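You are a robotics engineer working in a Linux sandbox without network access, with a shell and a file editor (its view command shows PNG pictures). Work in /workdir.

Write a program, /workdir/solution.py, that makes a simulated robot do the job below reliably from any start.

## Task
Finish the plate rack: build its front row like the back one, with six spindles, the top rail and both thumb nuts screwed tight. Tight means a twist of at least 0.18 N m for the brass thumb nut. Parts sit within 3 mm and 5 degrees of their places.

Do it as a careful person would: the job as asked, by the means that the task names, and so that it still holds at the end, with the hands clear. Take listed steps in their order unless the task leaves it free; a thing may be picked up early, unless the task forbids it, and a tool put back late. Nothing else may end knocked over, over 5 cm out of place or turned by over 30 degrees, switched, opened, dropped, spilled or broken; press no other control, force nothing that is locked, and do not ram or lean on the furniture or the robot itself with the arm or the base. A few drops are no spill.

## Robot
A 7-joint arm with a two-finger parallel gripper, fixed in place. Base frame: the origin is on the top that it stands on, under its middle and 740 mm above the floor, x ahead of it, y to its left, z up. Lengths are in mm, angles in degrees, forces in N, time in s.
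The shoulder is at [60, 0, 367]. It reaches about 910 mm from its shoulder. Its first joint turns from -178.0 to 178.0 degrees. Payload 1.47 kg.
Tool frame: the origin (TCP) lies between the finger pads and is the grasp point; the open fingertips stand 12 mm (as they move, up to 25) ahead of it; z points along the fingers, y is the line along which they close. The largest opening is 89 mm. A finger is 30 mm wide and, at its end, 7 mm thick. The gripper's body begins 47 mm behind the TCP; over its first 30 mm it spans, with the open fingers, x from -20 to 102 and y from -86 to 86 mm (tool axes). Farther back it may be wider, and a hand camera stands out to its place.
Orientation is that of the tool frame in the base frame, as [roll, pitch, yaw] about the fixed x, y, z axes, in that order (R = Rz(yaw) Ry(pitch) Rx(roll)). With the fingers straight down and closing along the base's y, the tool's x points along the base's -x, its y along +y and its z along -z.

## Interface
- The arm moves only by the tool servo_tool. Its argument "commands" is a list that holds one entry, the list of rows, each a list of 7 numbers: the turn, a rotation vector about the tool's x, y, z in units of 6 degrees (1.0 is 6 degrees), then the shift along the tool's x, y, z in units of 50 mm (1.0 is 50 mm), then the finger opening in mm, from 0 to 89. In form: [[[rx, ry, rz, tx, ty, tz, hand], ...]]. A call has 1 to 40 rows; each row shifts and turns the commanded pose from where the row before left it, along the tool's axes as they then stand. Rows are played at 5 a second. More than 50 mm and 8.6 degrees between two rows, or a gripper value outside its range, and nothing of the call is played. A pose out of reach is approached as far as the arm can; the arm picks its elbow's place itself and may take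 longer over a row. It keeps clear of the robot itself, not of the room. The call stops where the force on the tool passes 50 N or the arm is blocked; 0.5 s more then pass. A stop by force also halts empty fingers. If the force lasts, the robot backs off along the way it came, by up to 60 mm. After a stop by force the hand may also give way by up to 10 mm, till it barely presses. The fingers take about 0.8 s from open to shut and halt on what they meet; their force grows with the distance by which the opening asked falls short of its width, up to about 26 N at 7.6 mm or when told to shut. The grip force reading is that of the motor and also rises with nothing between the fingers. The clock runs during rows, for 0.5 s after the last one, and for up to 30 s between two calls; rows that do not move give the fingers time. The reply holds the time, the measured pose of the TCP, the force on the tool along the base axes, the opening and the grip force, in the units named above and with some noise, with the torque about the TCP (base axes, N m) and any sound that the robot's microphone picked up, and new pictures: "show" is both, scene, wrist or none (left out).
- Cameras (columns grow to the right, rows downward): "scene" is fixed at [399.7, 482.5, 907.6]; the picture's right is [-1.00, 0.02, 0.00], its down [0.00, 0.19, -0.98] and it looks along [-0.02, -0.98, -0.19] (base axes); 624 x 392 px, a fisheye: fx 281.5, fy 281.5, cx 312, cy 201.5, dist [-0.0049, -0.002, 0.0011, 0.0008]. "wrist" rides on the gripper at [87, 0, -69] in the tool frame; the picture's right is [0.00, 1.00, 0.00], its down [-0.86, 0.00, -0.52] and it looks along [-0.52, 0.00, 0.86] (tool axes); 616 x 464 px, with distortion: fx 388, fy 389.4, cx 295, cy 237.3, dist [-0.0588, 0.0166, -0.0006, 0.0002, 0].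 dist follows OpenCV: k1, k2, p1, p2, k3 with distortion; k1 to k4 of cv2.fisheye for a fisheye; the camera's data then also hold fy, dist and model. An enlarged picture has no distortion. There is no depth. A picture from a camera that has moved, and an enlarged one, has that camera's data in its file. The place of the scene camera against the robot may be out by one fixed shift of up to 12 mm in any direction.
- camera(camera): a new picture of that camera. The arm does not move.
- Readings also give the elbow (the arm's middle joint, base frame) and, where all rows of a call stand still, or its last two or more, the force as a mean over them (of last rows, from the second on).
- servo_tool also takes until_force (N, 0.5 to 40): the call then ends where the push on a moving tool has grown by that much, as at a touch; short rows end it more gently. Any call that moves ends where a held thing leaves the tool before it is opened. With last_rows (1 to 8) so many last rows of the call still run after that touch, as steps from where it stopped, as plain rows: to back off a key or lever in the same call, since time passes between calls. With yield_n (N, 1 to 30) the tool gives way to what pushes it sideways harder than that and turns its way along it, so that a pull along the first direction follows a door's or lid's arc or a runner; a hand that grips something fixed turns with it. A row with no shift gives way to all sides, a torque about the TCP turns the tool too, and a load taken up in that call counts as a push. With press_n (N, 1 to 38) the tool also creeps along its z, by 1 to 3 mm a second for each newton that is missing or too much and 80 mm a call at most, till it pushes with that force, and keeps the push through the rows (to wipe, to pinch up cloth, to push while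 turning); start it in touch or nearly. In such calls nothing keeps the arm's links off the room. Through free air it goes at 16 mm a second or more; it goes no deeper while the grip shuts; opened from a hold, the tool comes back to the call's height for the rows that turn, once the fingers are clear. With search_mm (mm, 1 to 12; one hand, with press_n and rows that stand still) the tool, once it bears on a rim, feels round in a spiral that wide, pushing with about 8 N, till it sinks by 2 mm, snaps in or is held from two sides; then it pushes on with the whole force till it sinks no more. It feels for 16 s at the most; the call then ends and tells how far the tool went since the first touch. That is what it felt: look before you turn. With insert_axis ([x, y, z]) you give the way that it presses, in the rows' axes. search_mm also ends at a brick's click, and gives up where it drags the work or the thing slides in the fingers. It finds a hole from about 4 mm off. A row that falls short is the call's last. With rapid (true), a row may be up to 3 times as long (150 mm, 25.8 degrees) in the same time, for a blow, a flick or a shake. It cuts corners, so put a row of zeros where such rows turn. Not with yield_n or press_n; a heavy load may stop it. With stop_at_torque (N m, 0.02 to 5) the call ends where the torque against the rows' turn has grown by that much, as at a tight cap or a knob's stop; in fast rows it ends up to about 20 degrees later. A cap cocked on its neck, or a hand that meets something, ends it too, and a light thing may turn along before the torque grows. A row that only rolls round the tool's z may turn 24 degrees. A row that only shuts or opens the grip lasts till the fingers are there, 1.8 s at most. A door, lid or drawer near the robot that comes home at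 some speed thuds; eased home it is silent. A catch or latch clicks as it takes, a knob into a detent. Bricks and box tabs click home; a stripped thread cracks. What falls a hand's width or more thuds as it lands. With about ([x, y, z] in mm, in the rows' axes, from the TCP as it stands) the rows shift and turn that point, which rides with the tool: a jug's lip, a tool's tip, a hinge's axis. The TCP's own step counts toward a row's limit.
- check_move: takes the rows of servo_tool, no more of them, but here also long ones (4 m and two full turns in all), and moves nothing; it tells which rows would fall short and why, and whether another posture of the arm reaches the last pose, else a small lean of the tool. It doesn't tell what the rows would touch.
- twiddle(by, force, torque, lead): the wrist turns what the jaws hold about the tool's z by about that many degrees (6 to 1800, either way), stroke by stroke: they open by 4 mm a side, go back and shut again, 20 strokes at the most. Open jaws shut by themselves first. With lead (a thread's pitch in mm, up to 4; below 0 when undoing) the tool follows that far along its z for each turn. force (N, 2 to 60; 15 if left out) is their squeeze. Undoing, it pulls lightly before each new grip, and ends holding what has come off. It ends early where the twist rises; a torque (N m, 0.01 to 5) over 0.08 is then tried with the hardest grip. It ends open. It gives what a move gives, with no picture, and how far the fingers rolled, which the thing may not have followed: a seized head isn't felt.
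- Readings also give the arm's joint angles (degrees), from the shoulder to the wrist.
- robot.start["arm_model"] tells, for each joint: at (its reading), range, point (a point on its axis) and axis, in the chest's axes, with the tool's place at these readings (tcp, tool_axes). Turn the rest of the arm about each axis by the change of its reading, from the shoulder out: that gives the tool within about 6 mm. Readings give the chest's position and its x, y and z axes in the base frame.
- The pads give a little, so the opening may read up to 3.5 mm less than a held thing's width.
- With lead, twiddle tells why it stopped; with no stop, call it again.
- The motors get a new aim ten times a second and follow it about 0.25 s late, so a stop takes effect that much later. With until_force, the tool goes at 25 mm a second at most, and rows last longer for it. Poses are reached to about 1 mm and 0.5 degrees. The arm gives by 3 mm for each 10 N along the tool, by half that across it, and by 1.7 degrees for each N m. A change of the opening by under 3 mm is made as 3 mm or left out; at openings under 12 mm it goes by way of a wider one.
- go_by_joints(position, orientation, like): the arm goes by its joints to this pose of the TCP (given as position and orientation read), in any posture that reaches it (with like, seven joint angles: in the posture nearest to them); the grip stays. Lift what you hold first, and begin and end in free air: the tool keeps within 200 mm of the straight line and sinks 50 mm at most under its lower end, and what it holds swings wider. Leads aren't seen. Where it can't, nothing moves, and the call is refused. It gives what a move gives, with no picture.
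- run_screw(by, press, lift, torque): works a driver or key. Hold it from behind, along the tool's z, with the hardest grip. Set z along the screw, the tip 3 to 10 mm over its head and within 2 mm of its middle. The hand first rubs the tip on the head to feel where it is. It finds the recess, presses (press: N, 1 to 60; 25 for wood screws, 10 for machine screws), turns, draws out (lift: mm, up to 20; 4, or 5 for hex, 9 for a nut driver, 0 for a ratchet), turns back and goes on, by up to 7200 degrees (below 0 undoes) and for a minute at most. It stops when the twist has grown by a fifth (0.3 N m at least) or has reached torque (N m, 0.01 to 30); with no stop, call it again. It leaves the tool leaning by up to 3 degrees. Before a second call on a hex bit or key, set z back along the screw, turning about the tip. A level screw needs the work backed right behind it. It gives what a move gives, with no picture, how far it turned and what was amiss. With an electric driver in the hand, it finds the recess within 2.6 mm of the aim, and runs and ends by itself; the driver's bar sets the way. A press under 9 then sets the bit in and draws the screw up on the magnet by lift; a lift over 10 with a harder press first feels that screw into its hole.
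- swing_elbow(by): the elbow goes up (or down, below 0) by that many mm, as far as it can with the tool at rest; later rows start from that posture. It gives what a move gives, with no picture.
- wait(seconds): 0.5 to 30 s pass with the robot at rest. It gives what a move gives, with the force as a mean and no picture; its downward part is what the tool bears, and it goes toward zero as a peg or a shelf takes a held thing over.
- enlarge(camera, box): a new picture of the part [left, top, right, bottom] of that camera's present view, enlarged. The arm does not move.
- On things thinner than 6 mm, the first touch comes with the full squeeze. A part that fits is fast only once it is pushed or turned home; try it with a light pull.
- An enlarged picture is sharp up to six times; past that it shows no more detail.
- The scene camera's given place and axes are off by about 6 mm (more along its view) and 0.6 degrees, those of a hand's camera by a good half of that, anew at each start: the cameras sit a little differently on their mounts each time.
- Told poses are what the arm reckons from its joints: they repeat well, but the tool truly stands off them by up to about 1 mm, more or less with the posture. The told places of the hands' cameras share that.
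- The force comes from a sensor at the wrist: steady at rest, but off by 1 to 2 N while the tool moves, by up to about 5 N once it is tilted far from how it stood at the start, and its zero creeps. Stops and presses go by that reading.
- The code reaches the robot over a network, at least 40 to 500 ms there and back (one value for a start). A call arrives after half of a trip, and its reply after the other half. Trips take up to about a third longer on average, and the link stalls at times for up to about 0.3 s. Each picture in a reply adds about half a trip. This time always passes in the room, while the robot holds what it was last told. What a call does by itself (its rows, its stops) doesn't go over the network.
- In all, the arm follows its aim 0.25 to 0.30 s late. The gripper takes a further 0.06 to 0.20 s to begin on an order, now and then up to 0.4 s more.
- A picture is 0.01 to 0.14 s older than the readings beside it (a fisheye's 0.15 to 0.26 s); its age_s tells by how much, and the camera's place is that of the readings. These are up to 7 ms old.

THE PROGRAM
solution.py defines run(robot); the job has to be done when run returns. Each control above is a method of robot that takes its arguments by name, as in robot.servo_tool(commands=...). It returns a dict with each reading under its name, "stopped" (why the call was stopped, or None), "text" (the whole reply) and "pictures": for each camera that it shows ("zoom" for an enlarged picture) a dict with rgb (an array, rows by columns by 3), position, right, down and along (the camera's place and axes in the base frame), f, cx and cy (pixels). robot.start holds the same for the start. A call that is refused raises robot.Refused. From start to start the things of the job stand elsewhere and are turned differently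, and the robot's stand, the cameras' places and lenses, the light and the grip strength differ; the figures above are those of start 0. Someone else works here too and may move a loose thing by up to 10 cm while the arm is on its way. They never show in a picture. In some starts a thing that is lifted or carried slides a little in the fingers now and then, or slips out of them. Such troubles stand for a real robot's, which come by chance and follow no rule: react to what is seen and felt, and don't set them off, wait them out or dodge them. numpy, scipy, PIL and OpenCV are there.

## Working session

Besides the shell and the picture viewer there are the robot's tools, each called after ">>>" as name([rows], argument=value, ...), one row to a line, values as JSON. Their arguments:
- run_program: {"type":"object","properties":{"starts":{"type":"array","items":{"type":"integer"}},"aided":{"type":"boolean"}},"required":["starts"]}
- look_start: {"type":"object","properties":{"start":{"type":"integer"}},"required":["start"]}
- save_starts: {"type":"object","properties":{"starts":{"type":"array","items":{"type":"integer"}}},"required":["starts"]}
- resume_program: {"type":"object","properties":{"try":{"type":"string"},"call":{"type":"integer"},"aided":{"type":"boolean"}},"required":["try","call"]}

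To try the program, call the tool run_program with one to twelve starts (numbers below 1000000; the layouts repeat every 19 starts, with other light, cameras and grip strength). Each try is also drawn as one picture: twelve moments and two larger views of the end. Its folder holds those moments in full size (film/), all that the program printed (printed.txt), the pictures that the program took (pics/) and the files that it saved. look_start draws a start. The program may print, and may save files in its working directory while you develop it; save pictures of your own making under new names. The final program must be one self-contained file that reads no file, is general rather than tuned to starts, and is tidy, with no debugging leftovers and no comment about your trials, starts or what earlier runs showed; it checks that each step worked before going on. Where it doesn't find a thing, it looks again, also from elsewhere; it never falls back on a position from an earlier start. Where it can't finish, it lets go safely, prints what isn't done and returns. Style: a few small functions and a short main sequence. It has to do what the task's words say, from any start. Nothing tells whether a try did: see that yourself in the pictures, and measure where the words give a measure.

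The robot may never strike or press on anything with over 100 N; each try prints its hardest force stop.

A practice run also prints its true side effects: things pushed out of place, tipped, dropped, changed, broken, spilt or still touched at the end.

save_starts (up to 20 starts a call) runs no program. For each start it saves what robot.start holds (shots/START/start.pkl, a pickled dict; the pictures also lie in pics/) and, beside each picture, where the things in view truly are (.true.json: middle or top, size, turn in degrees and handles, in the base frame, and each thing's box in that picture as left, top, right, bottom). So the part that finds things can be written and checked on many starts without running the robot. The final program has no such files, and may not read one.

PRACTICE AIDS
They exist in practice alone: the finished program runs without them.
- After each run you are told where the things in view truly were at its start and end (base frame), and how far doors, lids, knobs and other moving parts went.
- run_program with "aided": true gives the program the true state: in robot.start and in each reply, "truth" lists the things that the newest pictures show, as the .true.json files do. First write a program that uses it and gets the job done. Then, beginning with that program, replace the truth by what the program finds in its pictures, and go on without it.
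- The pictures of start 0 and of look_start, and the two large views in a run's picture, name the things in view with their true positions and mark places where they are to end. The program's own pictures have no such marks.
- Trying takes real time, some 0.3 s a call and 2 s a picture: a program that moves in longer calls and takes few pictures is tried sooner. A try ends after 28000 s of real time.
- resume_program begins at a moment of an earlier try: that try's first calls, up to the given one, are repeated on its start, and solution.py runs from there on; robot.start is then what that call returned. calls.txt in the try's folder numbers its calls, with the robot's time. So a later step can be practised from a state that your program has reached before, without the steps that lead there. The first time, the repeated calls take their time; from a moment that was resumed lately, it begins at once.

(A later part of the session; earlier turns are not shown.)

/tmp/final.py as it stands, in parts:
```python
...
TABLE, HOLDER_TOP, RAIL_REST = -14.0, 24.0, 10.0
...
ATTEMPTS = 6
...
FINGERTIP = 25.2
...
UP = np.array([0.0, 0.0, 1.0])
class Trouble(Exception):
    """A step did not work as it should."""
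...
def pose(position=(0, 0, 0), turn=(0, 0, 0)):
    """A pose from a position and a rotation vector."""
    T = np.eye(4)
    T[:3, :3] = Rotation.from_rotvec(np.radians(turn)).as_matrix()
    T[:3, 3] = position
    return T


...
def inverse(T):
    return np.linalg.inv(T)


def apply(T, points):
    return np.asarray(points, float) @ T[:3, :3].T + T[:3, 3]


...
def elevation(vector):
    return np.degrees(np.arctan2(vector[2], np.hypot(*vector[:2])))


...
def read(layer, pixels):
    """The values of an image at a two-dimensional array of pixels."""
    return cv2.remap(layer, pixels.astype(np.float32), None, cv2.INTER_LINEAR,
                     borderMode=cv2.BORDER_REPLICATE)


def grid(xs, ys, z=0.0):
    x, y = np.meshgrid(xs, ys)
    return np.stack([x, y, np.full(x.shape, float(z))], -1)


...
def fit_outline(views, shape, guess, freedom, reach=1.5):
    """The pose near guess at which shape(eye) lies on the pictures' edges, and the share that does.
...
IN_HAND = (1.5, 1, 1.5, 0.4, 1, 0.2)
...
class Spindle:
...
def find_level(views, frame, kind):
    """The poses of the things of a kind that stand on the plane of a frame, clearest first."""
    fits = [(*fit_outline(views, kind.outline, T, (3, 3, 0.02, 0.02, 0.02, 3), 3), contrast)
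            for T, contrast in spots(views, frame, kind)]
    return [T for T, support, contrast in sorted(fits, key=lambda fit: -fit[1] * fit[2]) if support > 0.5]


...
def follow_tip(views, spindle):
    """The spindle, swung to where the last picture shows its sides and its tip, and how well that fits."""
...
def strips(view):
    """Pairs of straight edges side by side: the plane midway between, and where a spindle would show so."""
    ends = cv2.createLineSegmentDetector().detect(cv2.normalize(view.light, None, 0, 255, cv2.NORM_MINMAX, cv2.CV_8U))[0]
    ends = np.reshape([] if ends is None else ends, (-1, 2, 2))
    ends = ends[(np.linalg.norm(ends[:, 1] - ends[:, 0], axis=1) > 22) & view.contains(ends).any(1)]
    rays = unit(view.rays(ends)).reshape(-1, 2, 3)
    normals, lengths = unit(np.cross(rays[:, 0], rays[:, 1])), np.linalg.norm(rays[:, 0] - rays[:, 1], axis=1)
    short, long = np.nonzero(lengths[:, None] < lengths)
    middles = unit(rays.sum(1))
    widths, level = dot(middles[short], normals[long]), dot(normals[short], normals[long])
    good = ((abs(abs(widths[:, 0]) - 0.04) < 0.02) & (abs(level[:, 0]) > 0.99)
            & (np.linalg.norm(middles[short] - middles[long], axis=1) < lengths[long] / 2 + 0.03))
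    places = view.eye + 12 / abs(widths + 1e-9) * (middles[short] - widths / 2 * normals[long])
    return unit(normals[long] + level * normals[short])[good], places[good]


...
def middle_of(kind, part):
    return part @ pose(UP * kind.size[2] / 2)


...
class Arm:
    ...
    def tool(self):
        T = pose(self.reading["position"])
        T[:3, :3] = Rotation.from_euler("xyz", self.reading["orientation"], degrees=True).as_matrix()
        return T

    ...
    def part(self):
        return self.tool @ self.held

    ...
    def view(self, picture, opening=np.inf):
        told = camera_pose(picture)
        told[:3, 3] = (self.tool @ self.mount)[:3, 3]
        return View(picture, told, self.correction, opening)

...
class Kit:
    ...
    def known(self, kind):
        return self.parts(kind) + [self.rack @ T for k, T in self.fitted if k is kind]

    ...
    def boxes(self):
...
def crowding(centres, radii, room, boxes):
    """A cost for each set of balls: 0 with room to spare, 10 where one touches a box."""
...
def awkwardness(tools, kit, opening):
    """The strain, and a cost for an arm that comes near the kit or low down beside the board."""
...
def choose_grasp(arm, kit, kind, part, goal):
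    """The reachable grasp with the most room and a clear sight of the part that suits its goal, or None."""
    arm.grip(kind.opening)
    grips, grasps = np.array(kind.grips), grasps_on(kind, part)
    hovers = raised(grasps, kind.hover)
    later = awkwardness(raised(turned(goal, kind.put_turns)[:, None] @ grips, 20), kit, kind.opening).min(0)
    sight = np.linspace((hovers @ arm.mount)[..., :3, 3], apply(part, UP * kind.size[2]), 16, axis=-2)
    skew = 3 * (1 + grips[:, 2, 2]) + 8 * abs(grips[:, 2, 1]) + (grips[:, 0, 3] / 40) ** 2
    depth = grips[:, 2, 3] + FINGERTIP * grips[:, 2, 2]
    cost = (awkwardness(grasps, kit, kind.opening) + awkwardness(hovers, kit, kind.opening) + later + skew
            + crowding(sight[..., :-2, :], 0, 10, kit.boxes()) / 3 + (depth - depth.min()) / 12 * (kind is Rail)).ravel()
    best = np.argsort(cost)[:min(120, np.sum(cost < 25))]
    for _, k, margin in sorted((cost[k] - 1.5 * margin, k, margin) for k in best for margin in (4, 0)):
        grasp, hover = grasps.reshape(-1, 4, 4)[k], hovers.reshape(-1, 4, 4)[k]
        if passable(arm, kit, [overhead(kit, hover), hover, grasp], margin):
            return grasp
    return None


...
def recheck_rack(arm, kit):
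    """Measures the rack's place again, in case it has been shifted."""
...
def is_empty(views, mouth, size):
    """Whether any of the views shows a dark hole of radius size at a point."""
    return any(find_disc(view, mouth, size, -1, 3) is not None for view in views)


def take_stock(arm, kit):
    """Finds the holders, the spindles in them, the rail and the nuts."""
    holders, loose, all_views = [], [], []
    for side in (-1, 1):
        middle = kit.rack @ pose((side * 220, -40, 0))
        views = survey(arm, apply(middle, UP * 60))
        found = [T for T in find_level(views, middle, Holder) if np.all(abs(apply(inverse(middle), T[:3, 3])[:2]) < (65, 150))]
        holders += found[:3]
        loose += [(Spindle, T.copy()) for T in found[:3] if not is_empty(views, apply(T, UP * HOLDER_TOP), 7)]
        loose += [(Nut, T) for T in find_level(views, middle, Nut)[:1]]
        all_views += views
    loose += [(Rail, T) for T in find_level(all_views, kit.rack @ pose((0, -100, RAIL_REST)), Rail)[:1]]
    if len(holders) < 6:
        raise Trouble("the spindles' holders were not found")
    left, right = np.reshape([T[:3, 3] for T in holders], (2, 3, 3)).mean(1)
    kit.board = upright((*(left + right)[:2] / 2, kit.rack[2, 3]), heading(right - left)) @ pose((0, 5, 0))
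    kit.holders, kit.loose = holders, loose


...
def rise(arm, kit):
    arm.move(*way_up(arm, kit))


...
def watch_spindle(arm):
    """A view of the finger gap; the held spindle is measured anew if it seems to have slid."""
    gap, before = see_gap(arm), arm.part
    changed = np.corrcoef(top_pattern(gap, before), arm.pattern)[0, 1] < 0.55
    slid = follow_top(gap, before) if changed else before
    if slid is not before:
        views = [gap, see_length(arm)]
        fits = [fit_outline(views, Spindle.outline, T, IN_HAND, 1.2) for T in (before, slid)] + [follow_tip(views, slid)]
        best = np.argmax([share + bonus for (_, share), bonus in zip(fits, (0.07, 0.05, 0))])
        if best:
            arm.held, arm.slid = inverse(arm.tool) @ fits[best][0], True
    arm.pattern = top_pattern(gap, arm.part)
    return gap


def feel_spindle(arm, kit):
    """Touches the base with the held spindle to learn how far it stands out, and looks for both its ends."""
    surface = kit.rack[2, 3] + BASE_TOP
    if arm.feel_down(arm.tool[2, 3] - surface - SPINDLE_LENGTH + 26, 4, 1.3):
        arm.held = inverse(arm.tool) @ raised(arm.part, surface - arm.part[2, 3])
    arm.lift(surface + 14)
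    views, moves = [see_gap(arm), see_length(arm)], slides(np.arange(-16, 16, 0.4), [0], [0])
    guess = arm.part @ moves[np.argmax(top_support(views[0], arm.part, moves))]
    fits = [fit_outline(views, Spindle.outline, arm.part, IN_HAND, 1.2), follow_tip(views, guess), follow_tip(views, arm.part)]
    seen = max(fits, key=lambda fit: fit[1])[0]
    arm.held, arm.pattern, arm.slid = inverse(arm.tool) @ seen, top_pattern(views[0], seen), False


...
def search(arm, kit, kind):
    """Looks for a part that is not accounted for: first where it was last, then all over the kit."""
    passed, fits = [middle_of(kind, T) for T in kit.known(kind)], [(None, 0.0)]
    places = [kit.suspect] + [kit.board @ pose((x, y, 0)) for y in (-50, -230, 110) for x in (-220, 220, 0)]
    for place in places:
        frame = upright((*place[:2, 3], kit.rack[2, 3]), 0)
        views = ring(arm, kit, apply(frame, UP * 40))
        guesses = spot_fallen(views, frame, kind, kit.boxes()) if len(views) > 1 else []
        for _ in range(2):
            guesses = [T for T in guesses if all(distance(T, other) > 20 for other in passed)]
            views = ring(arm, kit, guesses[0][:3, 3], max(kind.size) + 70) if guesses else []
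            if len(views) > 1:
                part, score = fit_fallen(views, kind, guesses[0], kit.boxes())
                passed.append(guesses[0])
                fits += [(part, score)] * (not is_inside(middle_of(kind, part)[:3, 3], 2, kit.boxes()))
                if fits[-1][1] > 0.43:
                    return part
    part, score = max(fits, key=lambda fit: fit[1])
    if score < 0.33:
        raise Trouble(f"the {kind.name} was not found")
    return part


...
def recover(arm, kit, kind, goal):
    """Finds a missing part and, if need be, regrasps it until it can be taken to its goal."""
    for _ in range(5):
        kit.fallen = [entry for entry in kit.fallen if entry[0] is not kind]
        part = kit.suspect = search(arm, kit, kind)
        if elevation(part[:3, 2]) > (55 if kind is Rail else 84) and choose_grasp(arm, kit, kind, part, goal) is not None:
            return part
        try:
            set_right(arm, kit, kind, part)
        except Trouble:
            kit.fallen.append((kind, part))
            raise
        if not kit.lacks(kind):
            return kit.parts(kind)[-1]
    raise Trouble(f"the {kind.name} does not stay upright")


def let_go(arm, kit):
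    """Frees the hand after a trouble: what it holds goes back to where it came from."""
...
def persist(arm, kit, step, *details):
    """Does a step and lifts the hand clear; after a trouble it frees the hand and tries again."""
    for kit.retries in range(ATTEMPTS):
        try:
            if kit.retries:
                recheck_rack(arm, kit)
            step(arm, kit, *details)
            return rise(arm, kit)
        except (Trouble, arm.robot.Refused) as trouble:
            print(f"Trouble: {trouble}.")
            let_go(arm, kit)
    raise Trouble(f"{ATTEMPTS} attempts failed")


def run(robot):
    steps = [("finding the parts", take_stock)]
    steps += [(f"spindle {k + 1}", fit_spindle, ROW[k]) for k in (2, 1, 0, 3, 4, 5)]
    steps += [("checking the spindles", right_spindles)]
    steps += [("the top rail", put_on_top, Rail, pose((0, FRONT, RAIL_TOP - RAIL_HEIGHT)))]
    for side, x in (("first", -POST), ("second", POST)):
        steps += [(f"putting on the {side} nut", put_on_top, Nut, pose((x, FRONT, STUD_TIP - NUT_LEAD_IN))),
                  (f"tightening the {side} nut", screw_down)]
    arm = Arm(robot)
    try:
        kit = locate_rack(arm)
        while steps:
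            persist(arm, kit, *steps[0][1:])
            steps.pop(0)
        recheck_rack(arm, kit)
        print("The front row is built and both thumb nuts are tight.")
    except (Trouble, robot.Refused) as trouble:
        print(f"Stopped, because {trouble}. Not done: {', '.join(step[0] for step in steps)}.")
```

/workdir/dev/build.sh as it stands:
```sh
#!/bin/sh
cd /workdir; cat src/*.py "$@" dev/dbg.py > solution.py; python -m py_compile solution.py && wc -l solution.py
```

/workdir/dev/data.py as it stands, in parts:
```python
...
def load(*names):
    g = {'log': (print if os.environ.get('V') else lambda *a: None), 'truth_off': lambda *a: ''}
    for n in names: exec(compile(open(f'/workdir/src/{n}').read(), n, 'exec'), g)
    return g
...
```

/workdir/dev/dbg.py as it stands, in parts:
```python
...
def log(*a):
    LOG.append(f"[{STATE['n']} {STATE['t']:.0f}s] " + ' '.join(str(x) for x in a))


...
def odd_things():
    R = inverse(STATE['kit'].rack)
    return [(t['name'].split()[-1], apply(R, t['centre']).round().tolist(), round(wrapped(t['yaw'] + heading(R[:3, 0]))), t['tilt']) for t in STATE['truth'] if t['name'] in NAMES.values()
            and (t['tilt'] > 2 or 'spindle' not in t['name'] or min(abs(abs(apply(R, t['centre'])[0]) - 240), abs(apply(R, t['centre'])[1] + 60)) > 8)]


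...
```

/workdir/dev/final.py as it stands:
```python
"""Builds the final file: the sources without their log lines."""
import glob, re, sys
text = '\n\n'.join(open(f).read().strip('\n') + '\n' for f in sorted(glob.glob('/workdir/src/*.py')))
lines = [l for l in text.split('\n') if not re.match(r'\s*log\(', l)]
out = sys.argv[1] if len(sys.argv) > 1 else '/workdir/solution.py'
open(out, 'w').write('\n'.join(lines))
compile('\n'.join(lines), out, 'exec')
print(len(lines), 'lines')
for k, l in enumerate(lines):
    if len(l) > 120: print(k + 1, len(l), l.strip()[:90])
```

```bash
cd /workdir; python - <<'EOF'
import re
def sub(f, a, b):
    s = open(f).read()
    assert s.count(a) == 1, (f, a, s.count(a))
    open(f, 'w').write(s.replace(a, b))

sub('src/c_parts.py', """    ends = cv2.createLineSegmentDetector().detect(cv2.normalize(view.light, None, 0, 255, cv2.NORM_MINMAX, cv2.CV_8U))[0]
""", """    grey = cv2.normalize(view.light, None, 0, 255, cv2.NORM_MINMAX, cv2.CV_8U)
    ends = cv2.createLineSegmentDetector().detect(grey)[0]
""")
sub('src/e_plan.py', """    depth = grips[:, 2, 3] + FINGERTIP * grips[:, 2, 2]
    cost = (awkwardness(grasps, kit, kind.opening) + awkwardness(hovers, kit, kind.opening) + later + skew
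            + crowding(sight[..., :-2, :], 0, 10, kit.boxes()) / 3 + (depth - depth.min()) / 12 * (kind is Rail)).ravel()
""", """    tips = grips[:, 2, 3] + FINGERTIP * grips[:, 2, 2]
    shallow = (tips - tips.min()) / 12 * (kind is Rail)
    cost = (awkwardness(grasps, kit, kind.opening) + awkwardness(hovers, kit, kind.opening) + later + skew
            + crowding(sight[..., :-2, :], 0, 10, kit.boxes()) / 3 + shallow).ravel()
""")
sub('src/f_steps.py', """        found = [T for T in find_level(views, middle, Holder) if np.all(abs(apply(inverse(middle), T[:3, 3])[:2]) < (65, 150))]
        holders += found[:3]
        loose += [(Spindle, T.copy()) for T in found[:3] if not is_empty(views, apply(T, UP * HOLDER_TOP), 7)]
""", """        found = [T for T in find_level(views, middle, Holder)
                 if np.all(abs((inverse(middle) @ T)[:2, 3]) < (65, 150))][:3]
        holders += found
        loose += [(Spindle, T.copy()) for T in found if not is_empty(views, apply(T, UP * HOLDER_TOP), 7)]
""")
sub('src/g_handling.py', """        fits = [fit_outline(views, Spindle.outline, T, IN_HAND, 1.2) for T in (before, slid)] + [follow_tip(views, slid)]
""", """        fits = [fit_outline(views, Spindle.outline, T, IN_HAND, 1.2) for T in (before, slid)]
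        fits += [follow_tip(views, slid)]
""")
sub('src/g_handling.py', """    fits = [fit_outline(views, Spindle.outline, arm.part, IN_HAND, 1.2), follow_tip(views, guess), follow_tip(views, arm.part)]
""", """    fits = [fit_outline(views, Spindle.outline, arm.part, IN_HAND, 1.2)]
    fits += [follow_tip(views, T) for T in (guess, arm.part)]
""")
sub('src/h_recovery.py', """        if elevation(part[:3, 2]) > (55 if kind is Rail else 84) and choose_grasp(arm, kit, kind, part, goal) is not None:
""", """        stands = elevation(part[:3, 2]) > (55 if kind is Rail else 84)
        if stands and choose_grasp(arm, kit, kind, part, goal) is not None:
""")
sub('src/h_recovery.py', '''    """Looks for a part that is not accounted for: first where it was last, then all over the kit."""
    passed, fits = [middle_of(kind, T) for T in kit.known(kind)], [(None, 0.0)]
    places = [kit.suspect] + [kit.board @ pose((x, y, 0)) for y in (-50, -230, 110) for x in (-220, 220, 0)]
    for place in places:
''', '''    """Looks for a part that is not accounted for: where it was last, all over the kit, and wider on each retry."""
    passed, fits = [middle_of(kind, T) for T in kit.known(kind)], [(None, 0.0)]
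    places = grid((-220, 220, 0), (-50, -230, 110)).reshape(-1, 3) * (1 + 0.15 * max(kit.retries - 1, 0))
    for place in [kit.suspect] + [kit.board @ pose(place) for place in places]:
''')
sub('src/i_job.py', '''    """Does a step and lifts the hand clear; after a trouble it frees the hand and tries again."""
    for kit.retries in range(ATTEMPTS):
        try:
            if kit.retries:
                recheck_rack(arm, kit)
            step(arm, kit, *details)
            return rise(arm, kit)
        except (Trouble, arm.robot.Refused) as trouble:
            print(f"Trouble: {trouble}.")
            log('TROUBLE', trouble, apply(inverse(kit.rack), arm.tool[:3, 3]).round(), odd_things())
            let_go(arm, kit)
    raise Trouble(f"{ATTEMPTS} attempts failed")
''', '''    """Does a step; after a trouble it frees the hand, finds the rack again and tries anew."""
    for kit.retries in range(ATTEMPTS):
        try:
            if kit.retries:
                let_go(arm, kit)
                recheck_rack(arm, kit)
            return step(arm, kit, *details)
        except (Trouble, ValueError, arm.robot.Refused) as trouble:
            print(f"Trouble: {trouble}.")
            log('TROUBLE', trouble, apply(inverse(kit.rack), arm.tool[:3, 3]).round(), odd_things())
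    let_go(arm, kit)
    raise Trouble(f"{ATTEMPTS} attempts failed")
''')
sub('src/i_job.py', '''            steps.pop(0)
        recheck_rack(arm, kit)
        print("The front row is built and both thumb nuts are tight.")
    except (Trouble, robot.Refused) as trouble:
''', '''            persist(arm, kit, rise)
            steps.pop(0)
        print("The front row is built and both thumb nuts are tight.")
    except (Trouble, ValueError, robot.Refused) as trouble:
''')
sub('src/i_job.py', '''                  (f"tightening the {side} nut", screw_down)]
''', '''                  (f"tightening the {side} nut", screw_down)]
    steps += [("the last look at the rack", recheck_rack)]
''')
EOF
python dev/final.py /tmp/final.py; sed -n '/def screw_down/,$p' /tmp/final.py; cat runs/054_start177/calls.txt | tail -22 | cut -c1-220
```

```text
1651 lines
def screw_down(arm, kit):
    """Screws the nut that was put on last down until it is tight, and then gives it a firm last twist."""
    nut, travel = kit.rack @ kit.fitted[-1][1], STUD_TIP - NUT_LEAD_IN - RAIL_TOP
    tools = turned(pointing_down(apply(nut, UP * (FINGERTIP + 4)), 0), Nut.symmetry)
    tool = tools[np.argmin(awkwardness(raised(tools, 4), kit, Nut.opening) + (posture(tools)[2][2] / 60) ** 2)]
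    arm.opening = Nut.opening
    arm.move(raised(tool, 34))
    for _ in range(6):
        arm.place(raised(tool, -min(kit.wound, travel)))
        tight, rolled = arm.screw(1800, TIGHT_TORQUE)
        kit.wound += rolled / 360 * THREAD_PITCH
        if tight:
            break
    else:
        raise Trouble("the thumb nut does not get tight")
    if kit.wound < 0.8 * travel:
        raise Trouble("the thumb nut jams before it is down")
    arm.place(raised(tool, -travel))
    arm.screw(240, FINAL_TORQUE)
    kit.wound = 0.0


def persist(arm, kit, step, *details):
    """Does a step; after a trouble it frees the hand, finds the rack again and tries anew."""
    for kit.retries in range(ATTEMPTS):
        try:
            if kit.retries:
                let_go(arm, kit)
                recheck_rack(arm, kit)
            return step(arm, kit, *details)
        except (Trouble, ValueError, arm.robot.Refused) as trouble:
            print(f"Trouble: {trouble}.")
    let_go(arm, kit)
    raise Trouble(f"{ATTEMPTS} attempts failed")


def run(robot):
    steps = [("finding the parts", take_stock)]
    steps += [(f"spindle {k + 1}", fit_spindle, ROW[k]) for k in (2, 1, 0, 3, 4, 5)]
    steps += [("checking the spindles", right_spindles)]
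    steps += [("the top rail", put_on_top, Rail, pose((0, FRONT, RAIL_TOP - RAIL_HEIGHT)))]
    for side, x in (("first", -POST), ("second", POST)):
        steps += [(f"putting on the {side} nut", put_on_top, Nut, pose((x, FRONT, STUD_TIP - NUT_LEAD_IN))),
                  (f"tightening the {side} nut", screw_down)]
    steps += [("the last look at the rack", recheck_rack)]
    arm = Arm(robot)
    try:
        kit = locate_rack(arm)
        while steps:
            persist(arm, kit, *steps[0][1:])
            persist(arm, kit, rise)
            steps.pop(0)
        print("The front row is built and both thumb nuts are tight.")
    except (Trouble, ValueError, robot.Refused) as trouble:
        print(f"Stopped, because {trouble}. Not done: {', '.join(step[0] for step in steps)}.")
417 679.1 s check_move
418 679.3 s check_move
419 679.4 s check_move
420 679.6 s check_move
421 681.5 s servo_tool
422 683.7 s servo_tool
423 685.4 s servo_tool
424 749.4 s twiddle
425 755.1 s servo_tool
426 756.5 s servo_tool
427 821.6 s twiddle
428 827.3 s servo_tool
429 841.4 s twiddle
430 843.4 s servo_tool
431 868.9 s twiddle
432 869.1 s check_move
433 869.3 s check_move
434 869.4 s check_move
435 869.6 s check_move
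436 871.5 s servo_tool
437 876.1 s servo_tool
438 876.3 s camera
```

```bash
cd /workdir; for s in 177 186 192; do grep twiddle runs/054_start$s/log.txt | cut -c1-230; echo; done; ls runs/054_start177; cat runs/054_start177/printed.txt
```

```text
[375 529s]   ! twiddle ['screw', 'screw_down', 'persist']  {'fingers rolled': '1070.0'} [290.3, 553.3, 223.7] 38.3 
[381 604s]   ! twiddle ['screw', 'screw_down', 'persist']  {'fingers rolled': '1070.0'} [290.6, 553.8, 220.3] 38.9 
[384 624s]   ! twiddle ['screw', 'screw_down', 'persist'] the twist at the wrist rose to the torque asked for {'fingers rolled': '20.0'} [290.1, 552.9, 221.4] 39.6 
[387 640s]   ! twiddle ['screw', 'screw_down', 'persist'] the twist at the wrist rose to the torque asked for {'fingers rolled': '9.0'} [289.9, 552.5, 222.1] 38.3 
[424 749s]   ! twiddle ['screw', 'screw_down', 'persist']  {'fingers rolled': '1080.0'} [290.0, 259.3, 226.8] 38.9 
[427 822s]   ! twiddle ['screw', 'screw_down', 'persist']  {'fingers rolled': '1080.0'} [289.1, 260.3, 222.8] 38.9 
[429 841s]   ! twiddle ['screw', 'screw_down', 'persist'] the twist at the wrist rose to the torque asked for {'fingers rolled': '26.0'} [288.3, 259.1, 222.4] 39.6 
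[431 869s]   ! twiddle ['screw', 'screw_down', 'persist'] it turns too hard, or the strokes slip, at about 0.32 N m {'fingers rolled': '65.0'} [288.3, 259.9, 221.4] 38.3 

[379 649s]   ! twiddle ['screw', 'screw_down', 'persist']  {'fingers rolled': '1090.0'} [636.7, -62.7, 344.1] 38.9 
[383 721s]   ! twiddle ['screw', 'screw_down', 'persist']  {'fingers rolled': '1070.0'} [636.7, -62.3, 338.7] 38.4 
[388 766s]   ! twiddle ['screw', 'screw_down', 'persist'] the twist at the wrist rose to the torque asked for {'fingers rolled': '174.0'} [636.6, -63.3, 337.9] 39.3 
[394 802s]   ! twiddle ['screw', 'screw_down', 'persist']  {'fingers rolled': '240.0'} [635.0, -63.1, 340.2] 38.9 
[436 932s]   ! twiddle ['screw', 'screw_down', 'persist']  {'fingers rolled': '1060.0'} [654.1, 230.2, 343.0] 38.4 
[442 1006s]   ! twiddle ['screw', 'screw_down', 'persist']  {'fingers rolled': '1060.0'} [654.3, 230.0, 341.7] 38.9 
[445 1028s]   ! twiddle ['screw', 'screw_down', 'persist'] the twist at the wrist rose to the torque asked for {'fingers rolled': '63.0'} [653.9, 230.5, 340.0] 39.7 
[451 1076s]   ! twiddle ['screw', 'screw_down', 'persist']  {'fingers rolled': '240.0'} [653.9, 230.7, 337.9] 38.9 

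[379 631s]   ! twiddle ['screw', 'screw_down', 'persist']  {'fingers rolled': '1050.0'} [303.9, 303.9, 225.1] 39.2 
[382 700s]   ! twiddle ['screw', 'screw_down', 'persist']  {'fingers rolled': '1050.0'} [304.1, 303.7, 222.4] 39.2 
[385 730s]   ! twiddle ['screw', 'screw_down', 'persist'] the twist at the wrist rose to the torque asked for {'fingers rolled': '151.0'} [303.8, 303.9, 221.6] 39.6 
[391 759s]   ! twiddle ['screw', 'screw_down', 'persist']  {'fingers rolled': '240.0'} [304.2, 304.7, 220.9] 38.5 
[440 896s]   ! twiddle ['screw', 'screw_down', 'persist']  {'fingers rolled': '940.0'} [293.4, 10.4, 225.0] 39.2 
[442 962s]   ! twiddle ['screw', 'screw_down', 'persist']  {'fingers rolled': '980.0'} [293.4, 10.2, 223.2] 38.5 
[444 995s]   ! twiddle ['screw', 'screw_down', 'persist'] the twist at the wrist rose to the torque asked for {'fingers rolled': '221.0'} [293.3, 10.3, 221.7] 39.6 
[446 1020s]   ! twiddle ['screw', 'screw_down', 'persist']  {'fingers rolled': '240.0'} [293.2, 9.7, 221.6] 38.5 

calls.pkl
calls.txt
film
film.png
log.txt
pics
printed.txt
solution.py
The front row is built and both thumb nuts are tight.
end 438 876.1
```

View /workdir/runs/054_start189/film.png

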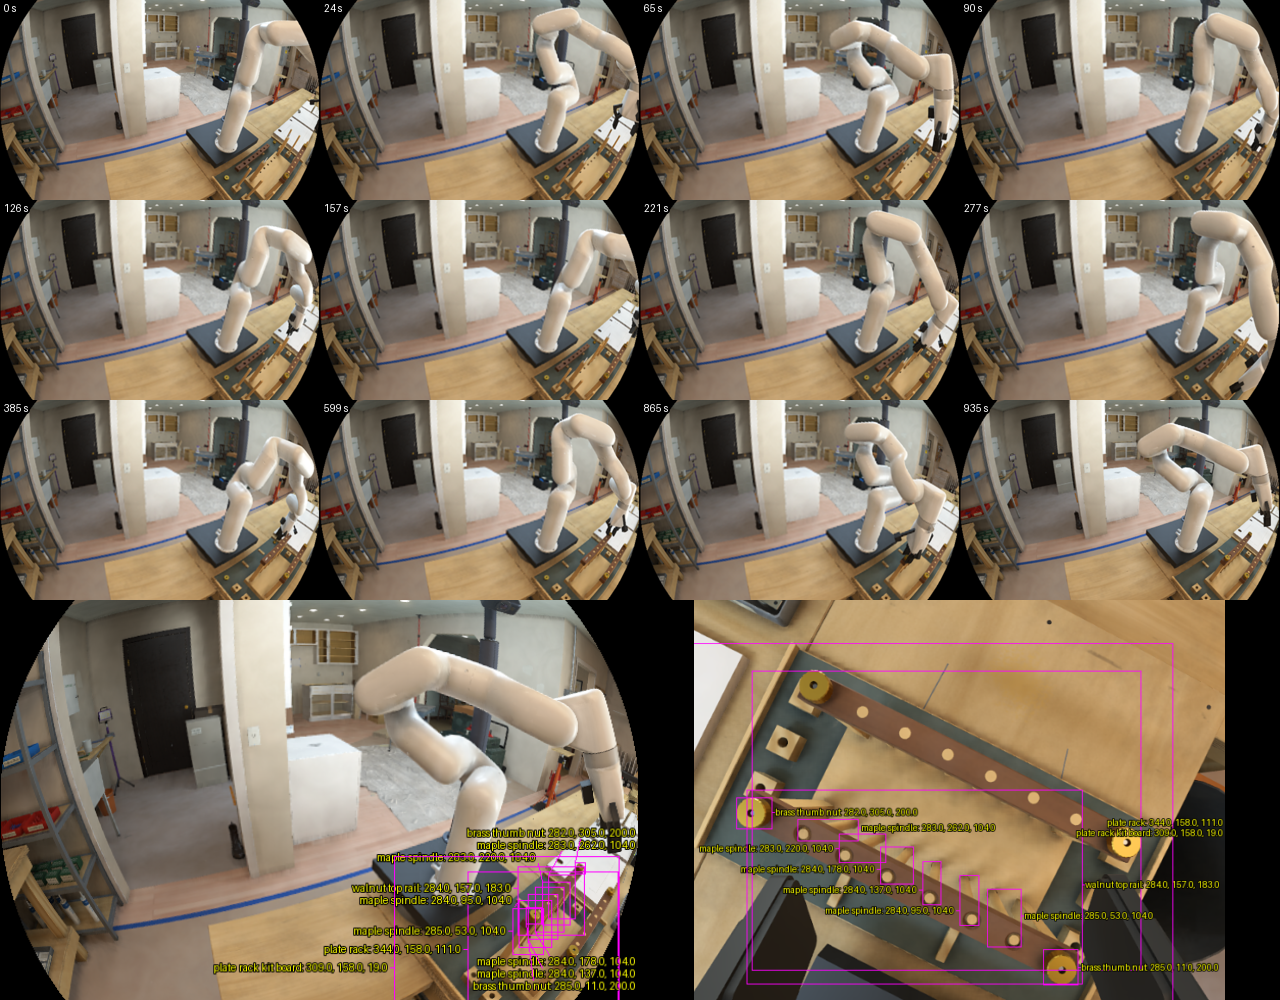

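```bash
cd /workdir; cat dev/resume.py; ls dev | tr '\n' ' '; python - <<'EOF'
import pickle
d = pickle.load(open('/workdir/runs/054_start186/calls.pkl','rb'))
for c in d['calls']:
    if c['name']=='twiddle':
        print(c['n'], c['r']['text'][:600].replace('\n',' | '))
t=[c for c in d['calls'] if c['r'].get('truth')][-1]['r']['truth']
print([x for x in t if 'nut' in x['name']])
EOF
```

```text
"""usage: resume.py run call 'statements' -> builds a solution.py that goes on from that call"""
import sys,pickle,base64,subprocess,glob
run=glob.glob('/workdir/runs/'+sys.argv[1])[0]; D=pickle.load(open(run+'/calls.pkl','rb')); n=int(sys.argv[2])
c=[c for c in D['calls'] if c['n']==n][0]
blob=base64.b64encode(pickle.dumps((c.get('kit') or D['kit'],D['correction'],D['mount']))).decode()
body=''.join('    '+l+'\n' for l in sys.argv[3].split('\n'))
open('/workdir/dev/_resume.py','w').write(f'\n\ndef run(robot):\n    arm, kit = restore(robot, "{blob}")\n{body}')
subprocess.run(['/workdir/dev/build.sh',*sys.argv[4:],'dev/_resume.py']); print(run,c['who'],c['name'])
_resume.py aided.py base.py body.pkl build.sh c_old.py calls.py cam.py data.py dbg.py end.py ends.py exp_body.py exp_drop.py exp_held.py exp_probe.py exp_reach.py exp_ring.py exp_slid.py exp_torque.py fallen.pkl fallen_0.pkl fallen_1.pkl final.py finder.py lg.sh mont.py moved.py old.py resume.py show.py src_v1 src_v2 src_v3 src_v4 src_v5 src_v6 src_v7 src_v8 src_v9 t1.py t10.py t11.py t12.py t13.py t14.py t15.py t16.py t17.py t18.py t19.py t2.py t20.py t21.py t22.py t23.py t3.py t30.py t31.py t32.py t33.py t34.py t35.py t36.py t37.py t38.py t4.py t40.py t41.py t42.py t43.py t44.py t45.py t46.py t47.py t48.py t49.py t5.py t50.py t51.py t52.py t53.py t54.py t55.py t56.py t57.py t58.py t59.py t6.py t60.py t61.py t62.py t63.py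 t64.py t65.py t66.py t67.py t68.py t69.py t7.py t70.py t71.py t72.py t73.py t74.py t8.py t9.py top.pkl tw.py vis.py 379 time_s: 648.9 | position: [636.7, -62.7, 344.1] | orientation: [-179.4, 0.0, 170.3] | ft_force: [-0.5, 0.8, -0.4] | mean force: [-0.58, 0.97, -0.43] | ft_torque: [-0.13, -0.08, -0.01] | opening: 38.9 | finger_force: 0.0 | joint angles: [19.7, 24.1, -32.4, 86.4, 12.6, 73.3, 175.6] | elbow: [220.2, 27.0, 616.0] | chest position: [0.0, -0.1, 366.8] | chest axes: [[1.0, 0.0, 0.0], [0.0, 1.0, 0.0], [0.0, 0.0, 1.0]] | fingers rolled: 1090.0 | strokes: 7
383 time_s: 721.1 | position: [636.7, -62.3, 338.7] | orientation: [-179.2, 0.6, -169.9] | ft_force: [-0.4, 1.1, -0.6] | mean force: [-0.61, 0.93, -0.73] | ft_torque: [-0.16, -0.07, -0.01] | opening: 38.4 | finger_force: 0.0 | joint angles: [14.2, 22.1, -24.8, 88.5, 9.1, 70.7, 158.0] | elbow: [214.9, 15.9, 620.9] | chest position: [0.0, -0.1, 366.8] | chest axes: [[1.0, 0.0, 0.0], [0.0, 1.0, 0.0], [0.0, 0.0, 1.0]] | fingers rolled: 1070.0 | strokes: 7
388 time_s: 766.2 | position: [636.6, -63.3, 337.9] | orientation: [180.0, 0.3, -12.4] | ft_force: [-0.8, 1.2, -0.8] | mean force: [-0.68, 0.96, -0.99] | ft_torque: [-0.17, -0.13, -0.01] | opening: 39.3 | finger_force: 0.0 | joint angles: [-3.4, 21.5, -3.6, 87.0, 1.4, 71.9, 5.3] | elbow: [216.2, -12.0, 620.2] | chest position: [0.0, -0.1, 366.8] | chest axes: [[1.0, 0.0, 0.0], [0.0, 1.0, 0.0], [0.0, 0.0, 1.0]] | fingers rolled: 174.0 | strokes: 5 | stopped: the twist at the wrist rose to the torque asked for
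394 time_s: 802.5 | position: [635.0, -63.1, 340.2] | orientation: [-179.7, -0.1, -58.9] | ft_force: [-0.5, 1.0, -0.5] | mean force: [-0.32, 1.36, -0.7] | ft_torque: [-0.15, -0.07, -0.02] | opening: 38.9 | finger_force: 0.0 | joint angles: [1.5, 20.8, -9.5, 88.1, 3.6, 71.2, 50.3] | elbow: [212.9, -5.0, 622.8] | chest position: [0.0, -0.1, 366.8] | chest axes: [[1.0, 0.0, 0.0], [0.0, 1.0, 0.0], [0.0, 0.0, 1.0]] | fingers rolled: 240.0 | strokes: 4
436 time_s: 931.9 | position: [654.1, 230.2, 343.0] | orientation: [179.9, -0.1, -145.3] | ft_force: [-0.8, 0.8, -0.9] | mean force: [-0.7, 0.91, -0.78] | ft_torque: [-0.12, -0.12, -0.02] | opening: 38.4 | finger_force: 0.2 | joint angles: [32.7, 36.0, -18.5, 65.7, 11.0, 80.0, 160.9] | elbow: [248.2, 100.8, 575.0] | chest position: [0.0, -0.1, 366.8] | chest axes: [[1.0, 0.0, 0.0], [0.0, 1.0, 0.0], [0.0, 0.0, 1.0]] | fingers rolled: 1060.0 | strokes: 7
442 time_s: 1006.4 | position: [654.3, 230.0, 341.7] | orientation: [179.5, 0.1, -145.5] | ft_force: [-0.3, 1.1, -0.9] | mean force: [-0.58, 1.14, -0.76] | ft_torque: [-0.16, -0.05, -0.01] | opening: 38.9 | finger_force: 0.0 | joint angles: [32.9, 36.0, -19.1, 66.0, 11.8, 79.8, 160.7] | elbow: [248.0, 101.1, 574.8] | chest position: [0.0, -0.1, 366.8] | chest axes: [[1.0, 0.0, 0.0], [0.0, 1.0, 0.0], [0.0, 0.0, 1.0]] | fingers rolled: 1060.0 | strokes: 7
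445 time_s: 1028.4 | position: [653.9, 230.5, 340.0] | orientation: [-179.9, -0.1, -56.5] | ft_force: [-0.5, 1.1, -0.8] | mean force: [-0.36, 1.16, -0.8] | ft_torque: [-0.17, -0.08, -0.02] | opening: 39.7 | finger_force: 0.1 | joint angles: [24.2, 34.7, -4.7, 66.8, 2.7, 78.5, 76.4] | elbow: [252.9, 81.8, 578.2] | chest position: [0.0, -0.1, 366.8] | chest axes: [[1.0, 0.0, 0.0], [0.0, 1.0, 0.0], [0.0, 0.0, 1.0]] | fingers rolled: 63.0 | strokes: 3 | stopped: the twist at the wrist rose to the torque asked for
451 time_s: 1076.3 | position: [653.9, 230.7, 337.9] | orientation: [-179.9, 0.2, -45.9] | ft_force: [-0.6, 1.5, -0.7] | mean force: [-0.45, 1.64, -0.78] | ft_torque: [-0.22, -0.1, -0.02] | opening: 38.9 | finger_force: 0.1 | joint angles: [23.1, 34.7, -3.0, 66.9, 2.0, 78.3, 66.1] | elbow: [254.1, 79.9, 577.8] | chest position: [0.0, -0.1, 366.8] | chest axes: [[1.0, 0.0, 0.0], [0.0, 1.0, 0.0], [0.0, 0.0, 1.0]] | fingers rolled: 240.0 | strokes: 5
[{'name': 'walnut top rail', 'centre': [644.0, 85.0, 303.0], 'size': [330.0, 28.0, 18.0], 'yaw': 86.0, 'tilt': 0, 'foot_top_z': [294.0, 312.0]}, {'name': 'brass thumb nut', 'centre': [636.0, -63.0, 320.0], 'size': [25.0, 25.0, 16.0], 'yaw': 82.0, 'tilt': 0, 'foot_top_z': [312.0, 328.0]}, {'name': 'brass thumb nut', 'centre': [654.0, 231.0, 320.0], 'size': [25.0, 25.0, 16.0], 'yaw': 95.0, 'tilt': 0, 'foot_top_z': [312.0, 328.0]}]
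```

```bash
cd /workdir; cat dev/exp_torque.py; python dev/resume.py '054*186' 388 'def nutyaw():
    arm.move(raised(arm.aim, 40)); arm.look(); t = min([t for t in STATE["truth"] if "nut" in t["name"]], key=lambda t: np.linalg.norm(t["centre"] - arm.tool[:3, 3])); print("nut", t["centre"], t["yaw"]); arm.move(raised(arm.aim, -40))
nutyaw()
nut, travel = kit.rack @ kit.fitted[-1][1], 6
tools = turned(pointing_down(apply(nut, UP * (FINGERTIP + 4)), 0), Nut.symmetry)
tool = tools[np.argmin(awkwardness(raised(tools, 4), kit, Nut.opening) + (posture(tools)[2][2] / 60) ** 2)]
arm.opening = 42
for k in range(2):
    arm.place(raised(tool, -travel))
    print(arm.screw(240, FINAL_TORQUE), arm.reading["stopped"])
    nutyaw()
arm.place(raised(tool, -travel))
arm.grip(0); base = arm.robot.wait(seconds=0.5)["ft_torque"][2]; out = []
for k in range(14):
    arm.play([arm.aim @ pose(turn=(0, 0, 1.5))] * 3); out.append(round(arm.reading["ft_torque"][2] - base, 2))
print(out, arm.reading["finger_force"])
arm.grip(42); nutyaw()'
```

```text
def nut_yaw(arm):
    t = min((t for t in STATE['truth'] if 'thumb' in t['name']), key=lambda t: np.linalg.norm(t['centre'] - arm.tool[:3, 3]))
    return t['yaw']


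def mean_twist(arm):
    v = [arm.robot.wait(seconds=0.5)['ft_torque'][2] for _ in range(8)]
    return np.mean(v), np.std(v)


def curve(arm, start, steps, limit):
    arm.place(pointing_down((*start[:2, 3], arm.tool[2, 3]), bearing(start[:3, 3]) + 30))
    zero = mean_twist(arm); arm.grip(0); out = []; y0 = nut_yaw(arm); t0 = yaw_of(arm.tool)
    for _ in range(steps):
        arm.play([arm.aim @ pose(turn=(0, 0, 1.5)), arm.aim @ pose(turn=(0, 0, 3))])
        m, s = mean_twist(arm)
        out.append(f"{wrapped(t0 - yaw_of(arm.tool)):.0f}:{wrapped(y0 - nut_yaw(arm)):.0f}:{m - zero[0]:.2f}~{s:.2f}")
        if wrapped(y0 - nut_yaw(arm)) >= limit: break
    log('CURVE', np.round(zero, 3).tolist(), *out)
    arm.grip(34)


def torque_trial(arm, torques):
    arm.look()
    start = arm.tool
    for torque, steps, limit in torques:
        globals()['TIGHT_TORQUE'] = torque
        for _ in range(3):
            before = nut_yaw(arm)
            stopped, rolled = arm.screw()
            log('T', torque, stopped, rolled, arm.reading['strokes'], before, nut_yaw(arm))
            if stopped: break
        curve(arm, start, steps, limit)


def stairs(arm, torques):
    start = arm.tool
    for torque, by in torques:
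        arm.look()
        before = nut_yaw(arm)
        r = arm.reading = arm.robot.twiddle(by=by, lead=1.0, torque=torque)
        arm.aim, arm.opening = arm.tool, r['opening']
        arm.look()
        log('T', torque, 'S' if r['stopped'] else '-', r['fingers rolled'], r['strokes'], before, nut_yaw(arm), r.get('heard'), (arm.tool[:3, 3] - start[:3, 3]).round(1))
1797 solution.py
/workdir/runs/054_start186 ['screw', 'screw_down', 'persist'] twiddle
```

>>> resume_program(try="054_start186", call=388, aided=true)

```text
start 186: the program ran to its end; ended at 882 s after 44 calls; force stops 0; side effects: none; picture: runs/055_start186/film.png
truly, at the start (base frame, mm): plate rack middle [585.0, 88.0, 231.0], turned 87.0 degrees; maple spindle middle [646.0, -156.0, 220.0], turned 87.0 degrees; maple spindle middle [576.0, -152.0, 220.0], turned 87.0 degrees; maple spindle middle [506.0, -148.0, 220.0], turned 87.0 degrees; maple spindle middle [674.0, 323.0, 220.0], turned 87.0 degrees; maple spindle middle [604.0, 327.0, 220.0], turned 87.0 degrees; maple spindle middle [534.0, 331.0, 220.0], turned 87.0 degrees; walnut top rail middle [740.0, 79.0, 153.0], turned 87.0 degrees; brass thumb nut middle [721.0, -161.0, 142.0], turned 87.0 degrees; brass thumb nut middle [749.0, 319.0, 142.0], turned 87.0 degrees
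truly, at the end (base frame, mm): plate rack middle [585.0, 88.0, 231.0], turned 86.0 degrees; maple spindle middle [640.0, 21.0, 224.0], turned 131.0 degrees; maple spindle middle [643.0, 63.0, 224.0], turned 131.0 degrees; maple spindle middle [638.0, -21.0, 224.0], turned 72.0 degrees; maple spindle middle [648.0, 147.0, 224.0], turned 86.0 degrees; maple spindle middle [646.0, 105.0, 224.0], turned 86.0 degrees; maple spindle middle [651.0, 189.0, 224.0], turned 66.0 degrees; walnut top rail middle [644.0, 85.0, 303.0], turned 86.0 degrees; brass thumb nut middle [635.0, -63.0, 320.0], turned 80.0 degrees; plate rack kit board middle [620.0, 86.0, 139.0], turned 87.0 degrees; cup hinge middle [430.0, -285.0, 142.0], turned 85.0 degrees; cup hinge middle [380.0, -283.0, 142.0], turned 92.0 degrees; cup hinge middle [433.0, -358.0, 142.0], turned 88.0 degrees; cup hinge middle [328.0, -287.0, 142.0], turned 93.0 degrees; cup hinge middle [381.0, -362.0, 142.0], turned 91.0 degrees; cup hinge tray middle [380.0, -360.0, 135.0], turned 90.0 degrees
nut [636.0, -63.0, 320.0] 82.0
(False, 240.0) None
nut [636.0, -63.0, 320.0] 82.0
(False, 240.0) None
nut [635.0, -63.0, 320.0] 81.0
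[0.2, 0.16, 0.12, 0.21, 0.21, 0.3, 0.32, 0.42, 0.32, 0.33, 0.29, 0.34, 0.35, 0.22] 23.6
nut [635.0, -63.0, 320.0] 80.0
end 42 882.2
```

```bash
cd /workdir; python dev/final.py; python - <<'EOF'
import ast, builtins
src = open('/workdir/solution.py').read(); tree = ast.parse(src)
loads = {n.id for n in ast.walk(tree) if isinstance(n, ast.Name) and isinstance(n.ctx, ast.Load)} | {n.attr for n in ast.walk(tree) if isinstance(n, ast.Attribute) and isinstance(n.ctx, ast.Load)}
stores = set()
for n in ast.walk(tree):
    if isinstance(n, (ast.FunctionDef, ast.ClassDef)): stores.add(n.name)
    elif isinstance(n, ast.Name) and isinstance(n.ctx, ast.Store): stores.add(n.id)
    elif isinstance(n, ast.Attribute) and isinstance(n.ctx, ast.Store): stores.add(n.attr)
    elif isinstance(n, ast.arg): stores.add(n.arg)
    elif isinstance(n, ast.alias): stores.add(n.asname or n.name)
    elif isinstance(n, ast.ExceptHandler): stores.add(n.name)
print('unused', sorted(x for x in stores - loads if x))
print('undefined', sorted({n.id for n in ast.walk(tree) if isinstance(n, ast.Name)} - stores - set(dir(builtins))))
for f in ast.walk(tree):
    if isinstance(f, ast.FunctionDef):
        s = {n.id for n in ast.walk(f) if isinstance(n, ast.Name) and isinstance(n.ctx, ast.Store)} | {a.arg for a in f.args.args}
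        l = {n.id for n in ast.walk(f) if isinstance(n, ast.Name) and isinstance(n.ctx, ast.Load)}
        if s - l - {'_', 'self'}: print(f.name, s - l - {'_'})
EOF
grep -n "log\b\|truth\|open(" solution.py
```

```text
1651 lines
unused ['_', '__init__', 'run', 'y0', 'y1']
undefined []
spindle_route {'y1', 'y0'}
choose_regrasp {'total'}
outline {'eye'}
socket {'eye'}
138:        self.light = np.log(self.rgb @ np.float32([0.5, 0.4, 0.1]) + 12)
139:        self.tint = np.log(cv2.GaussianBlur(self.rgb, (0, 0), 0.7) + 12)
```

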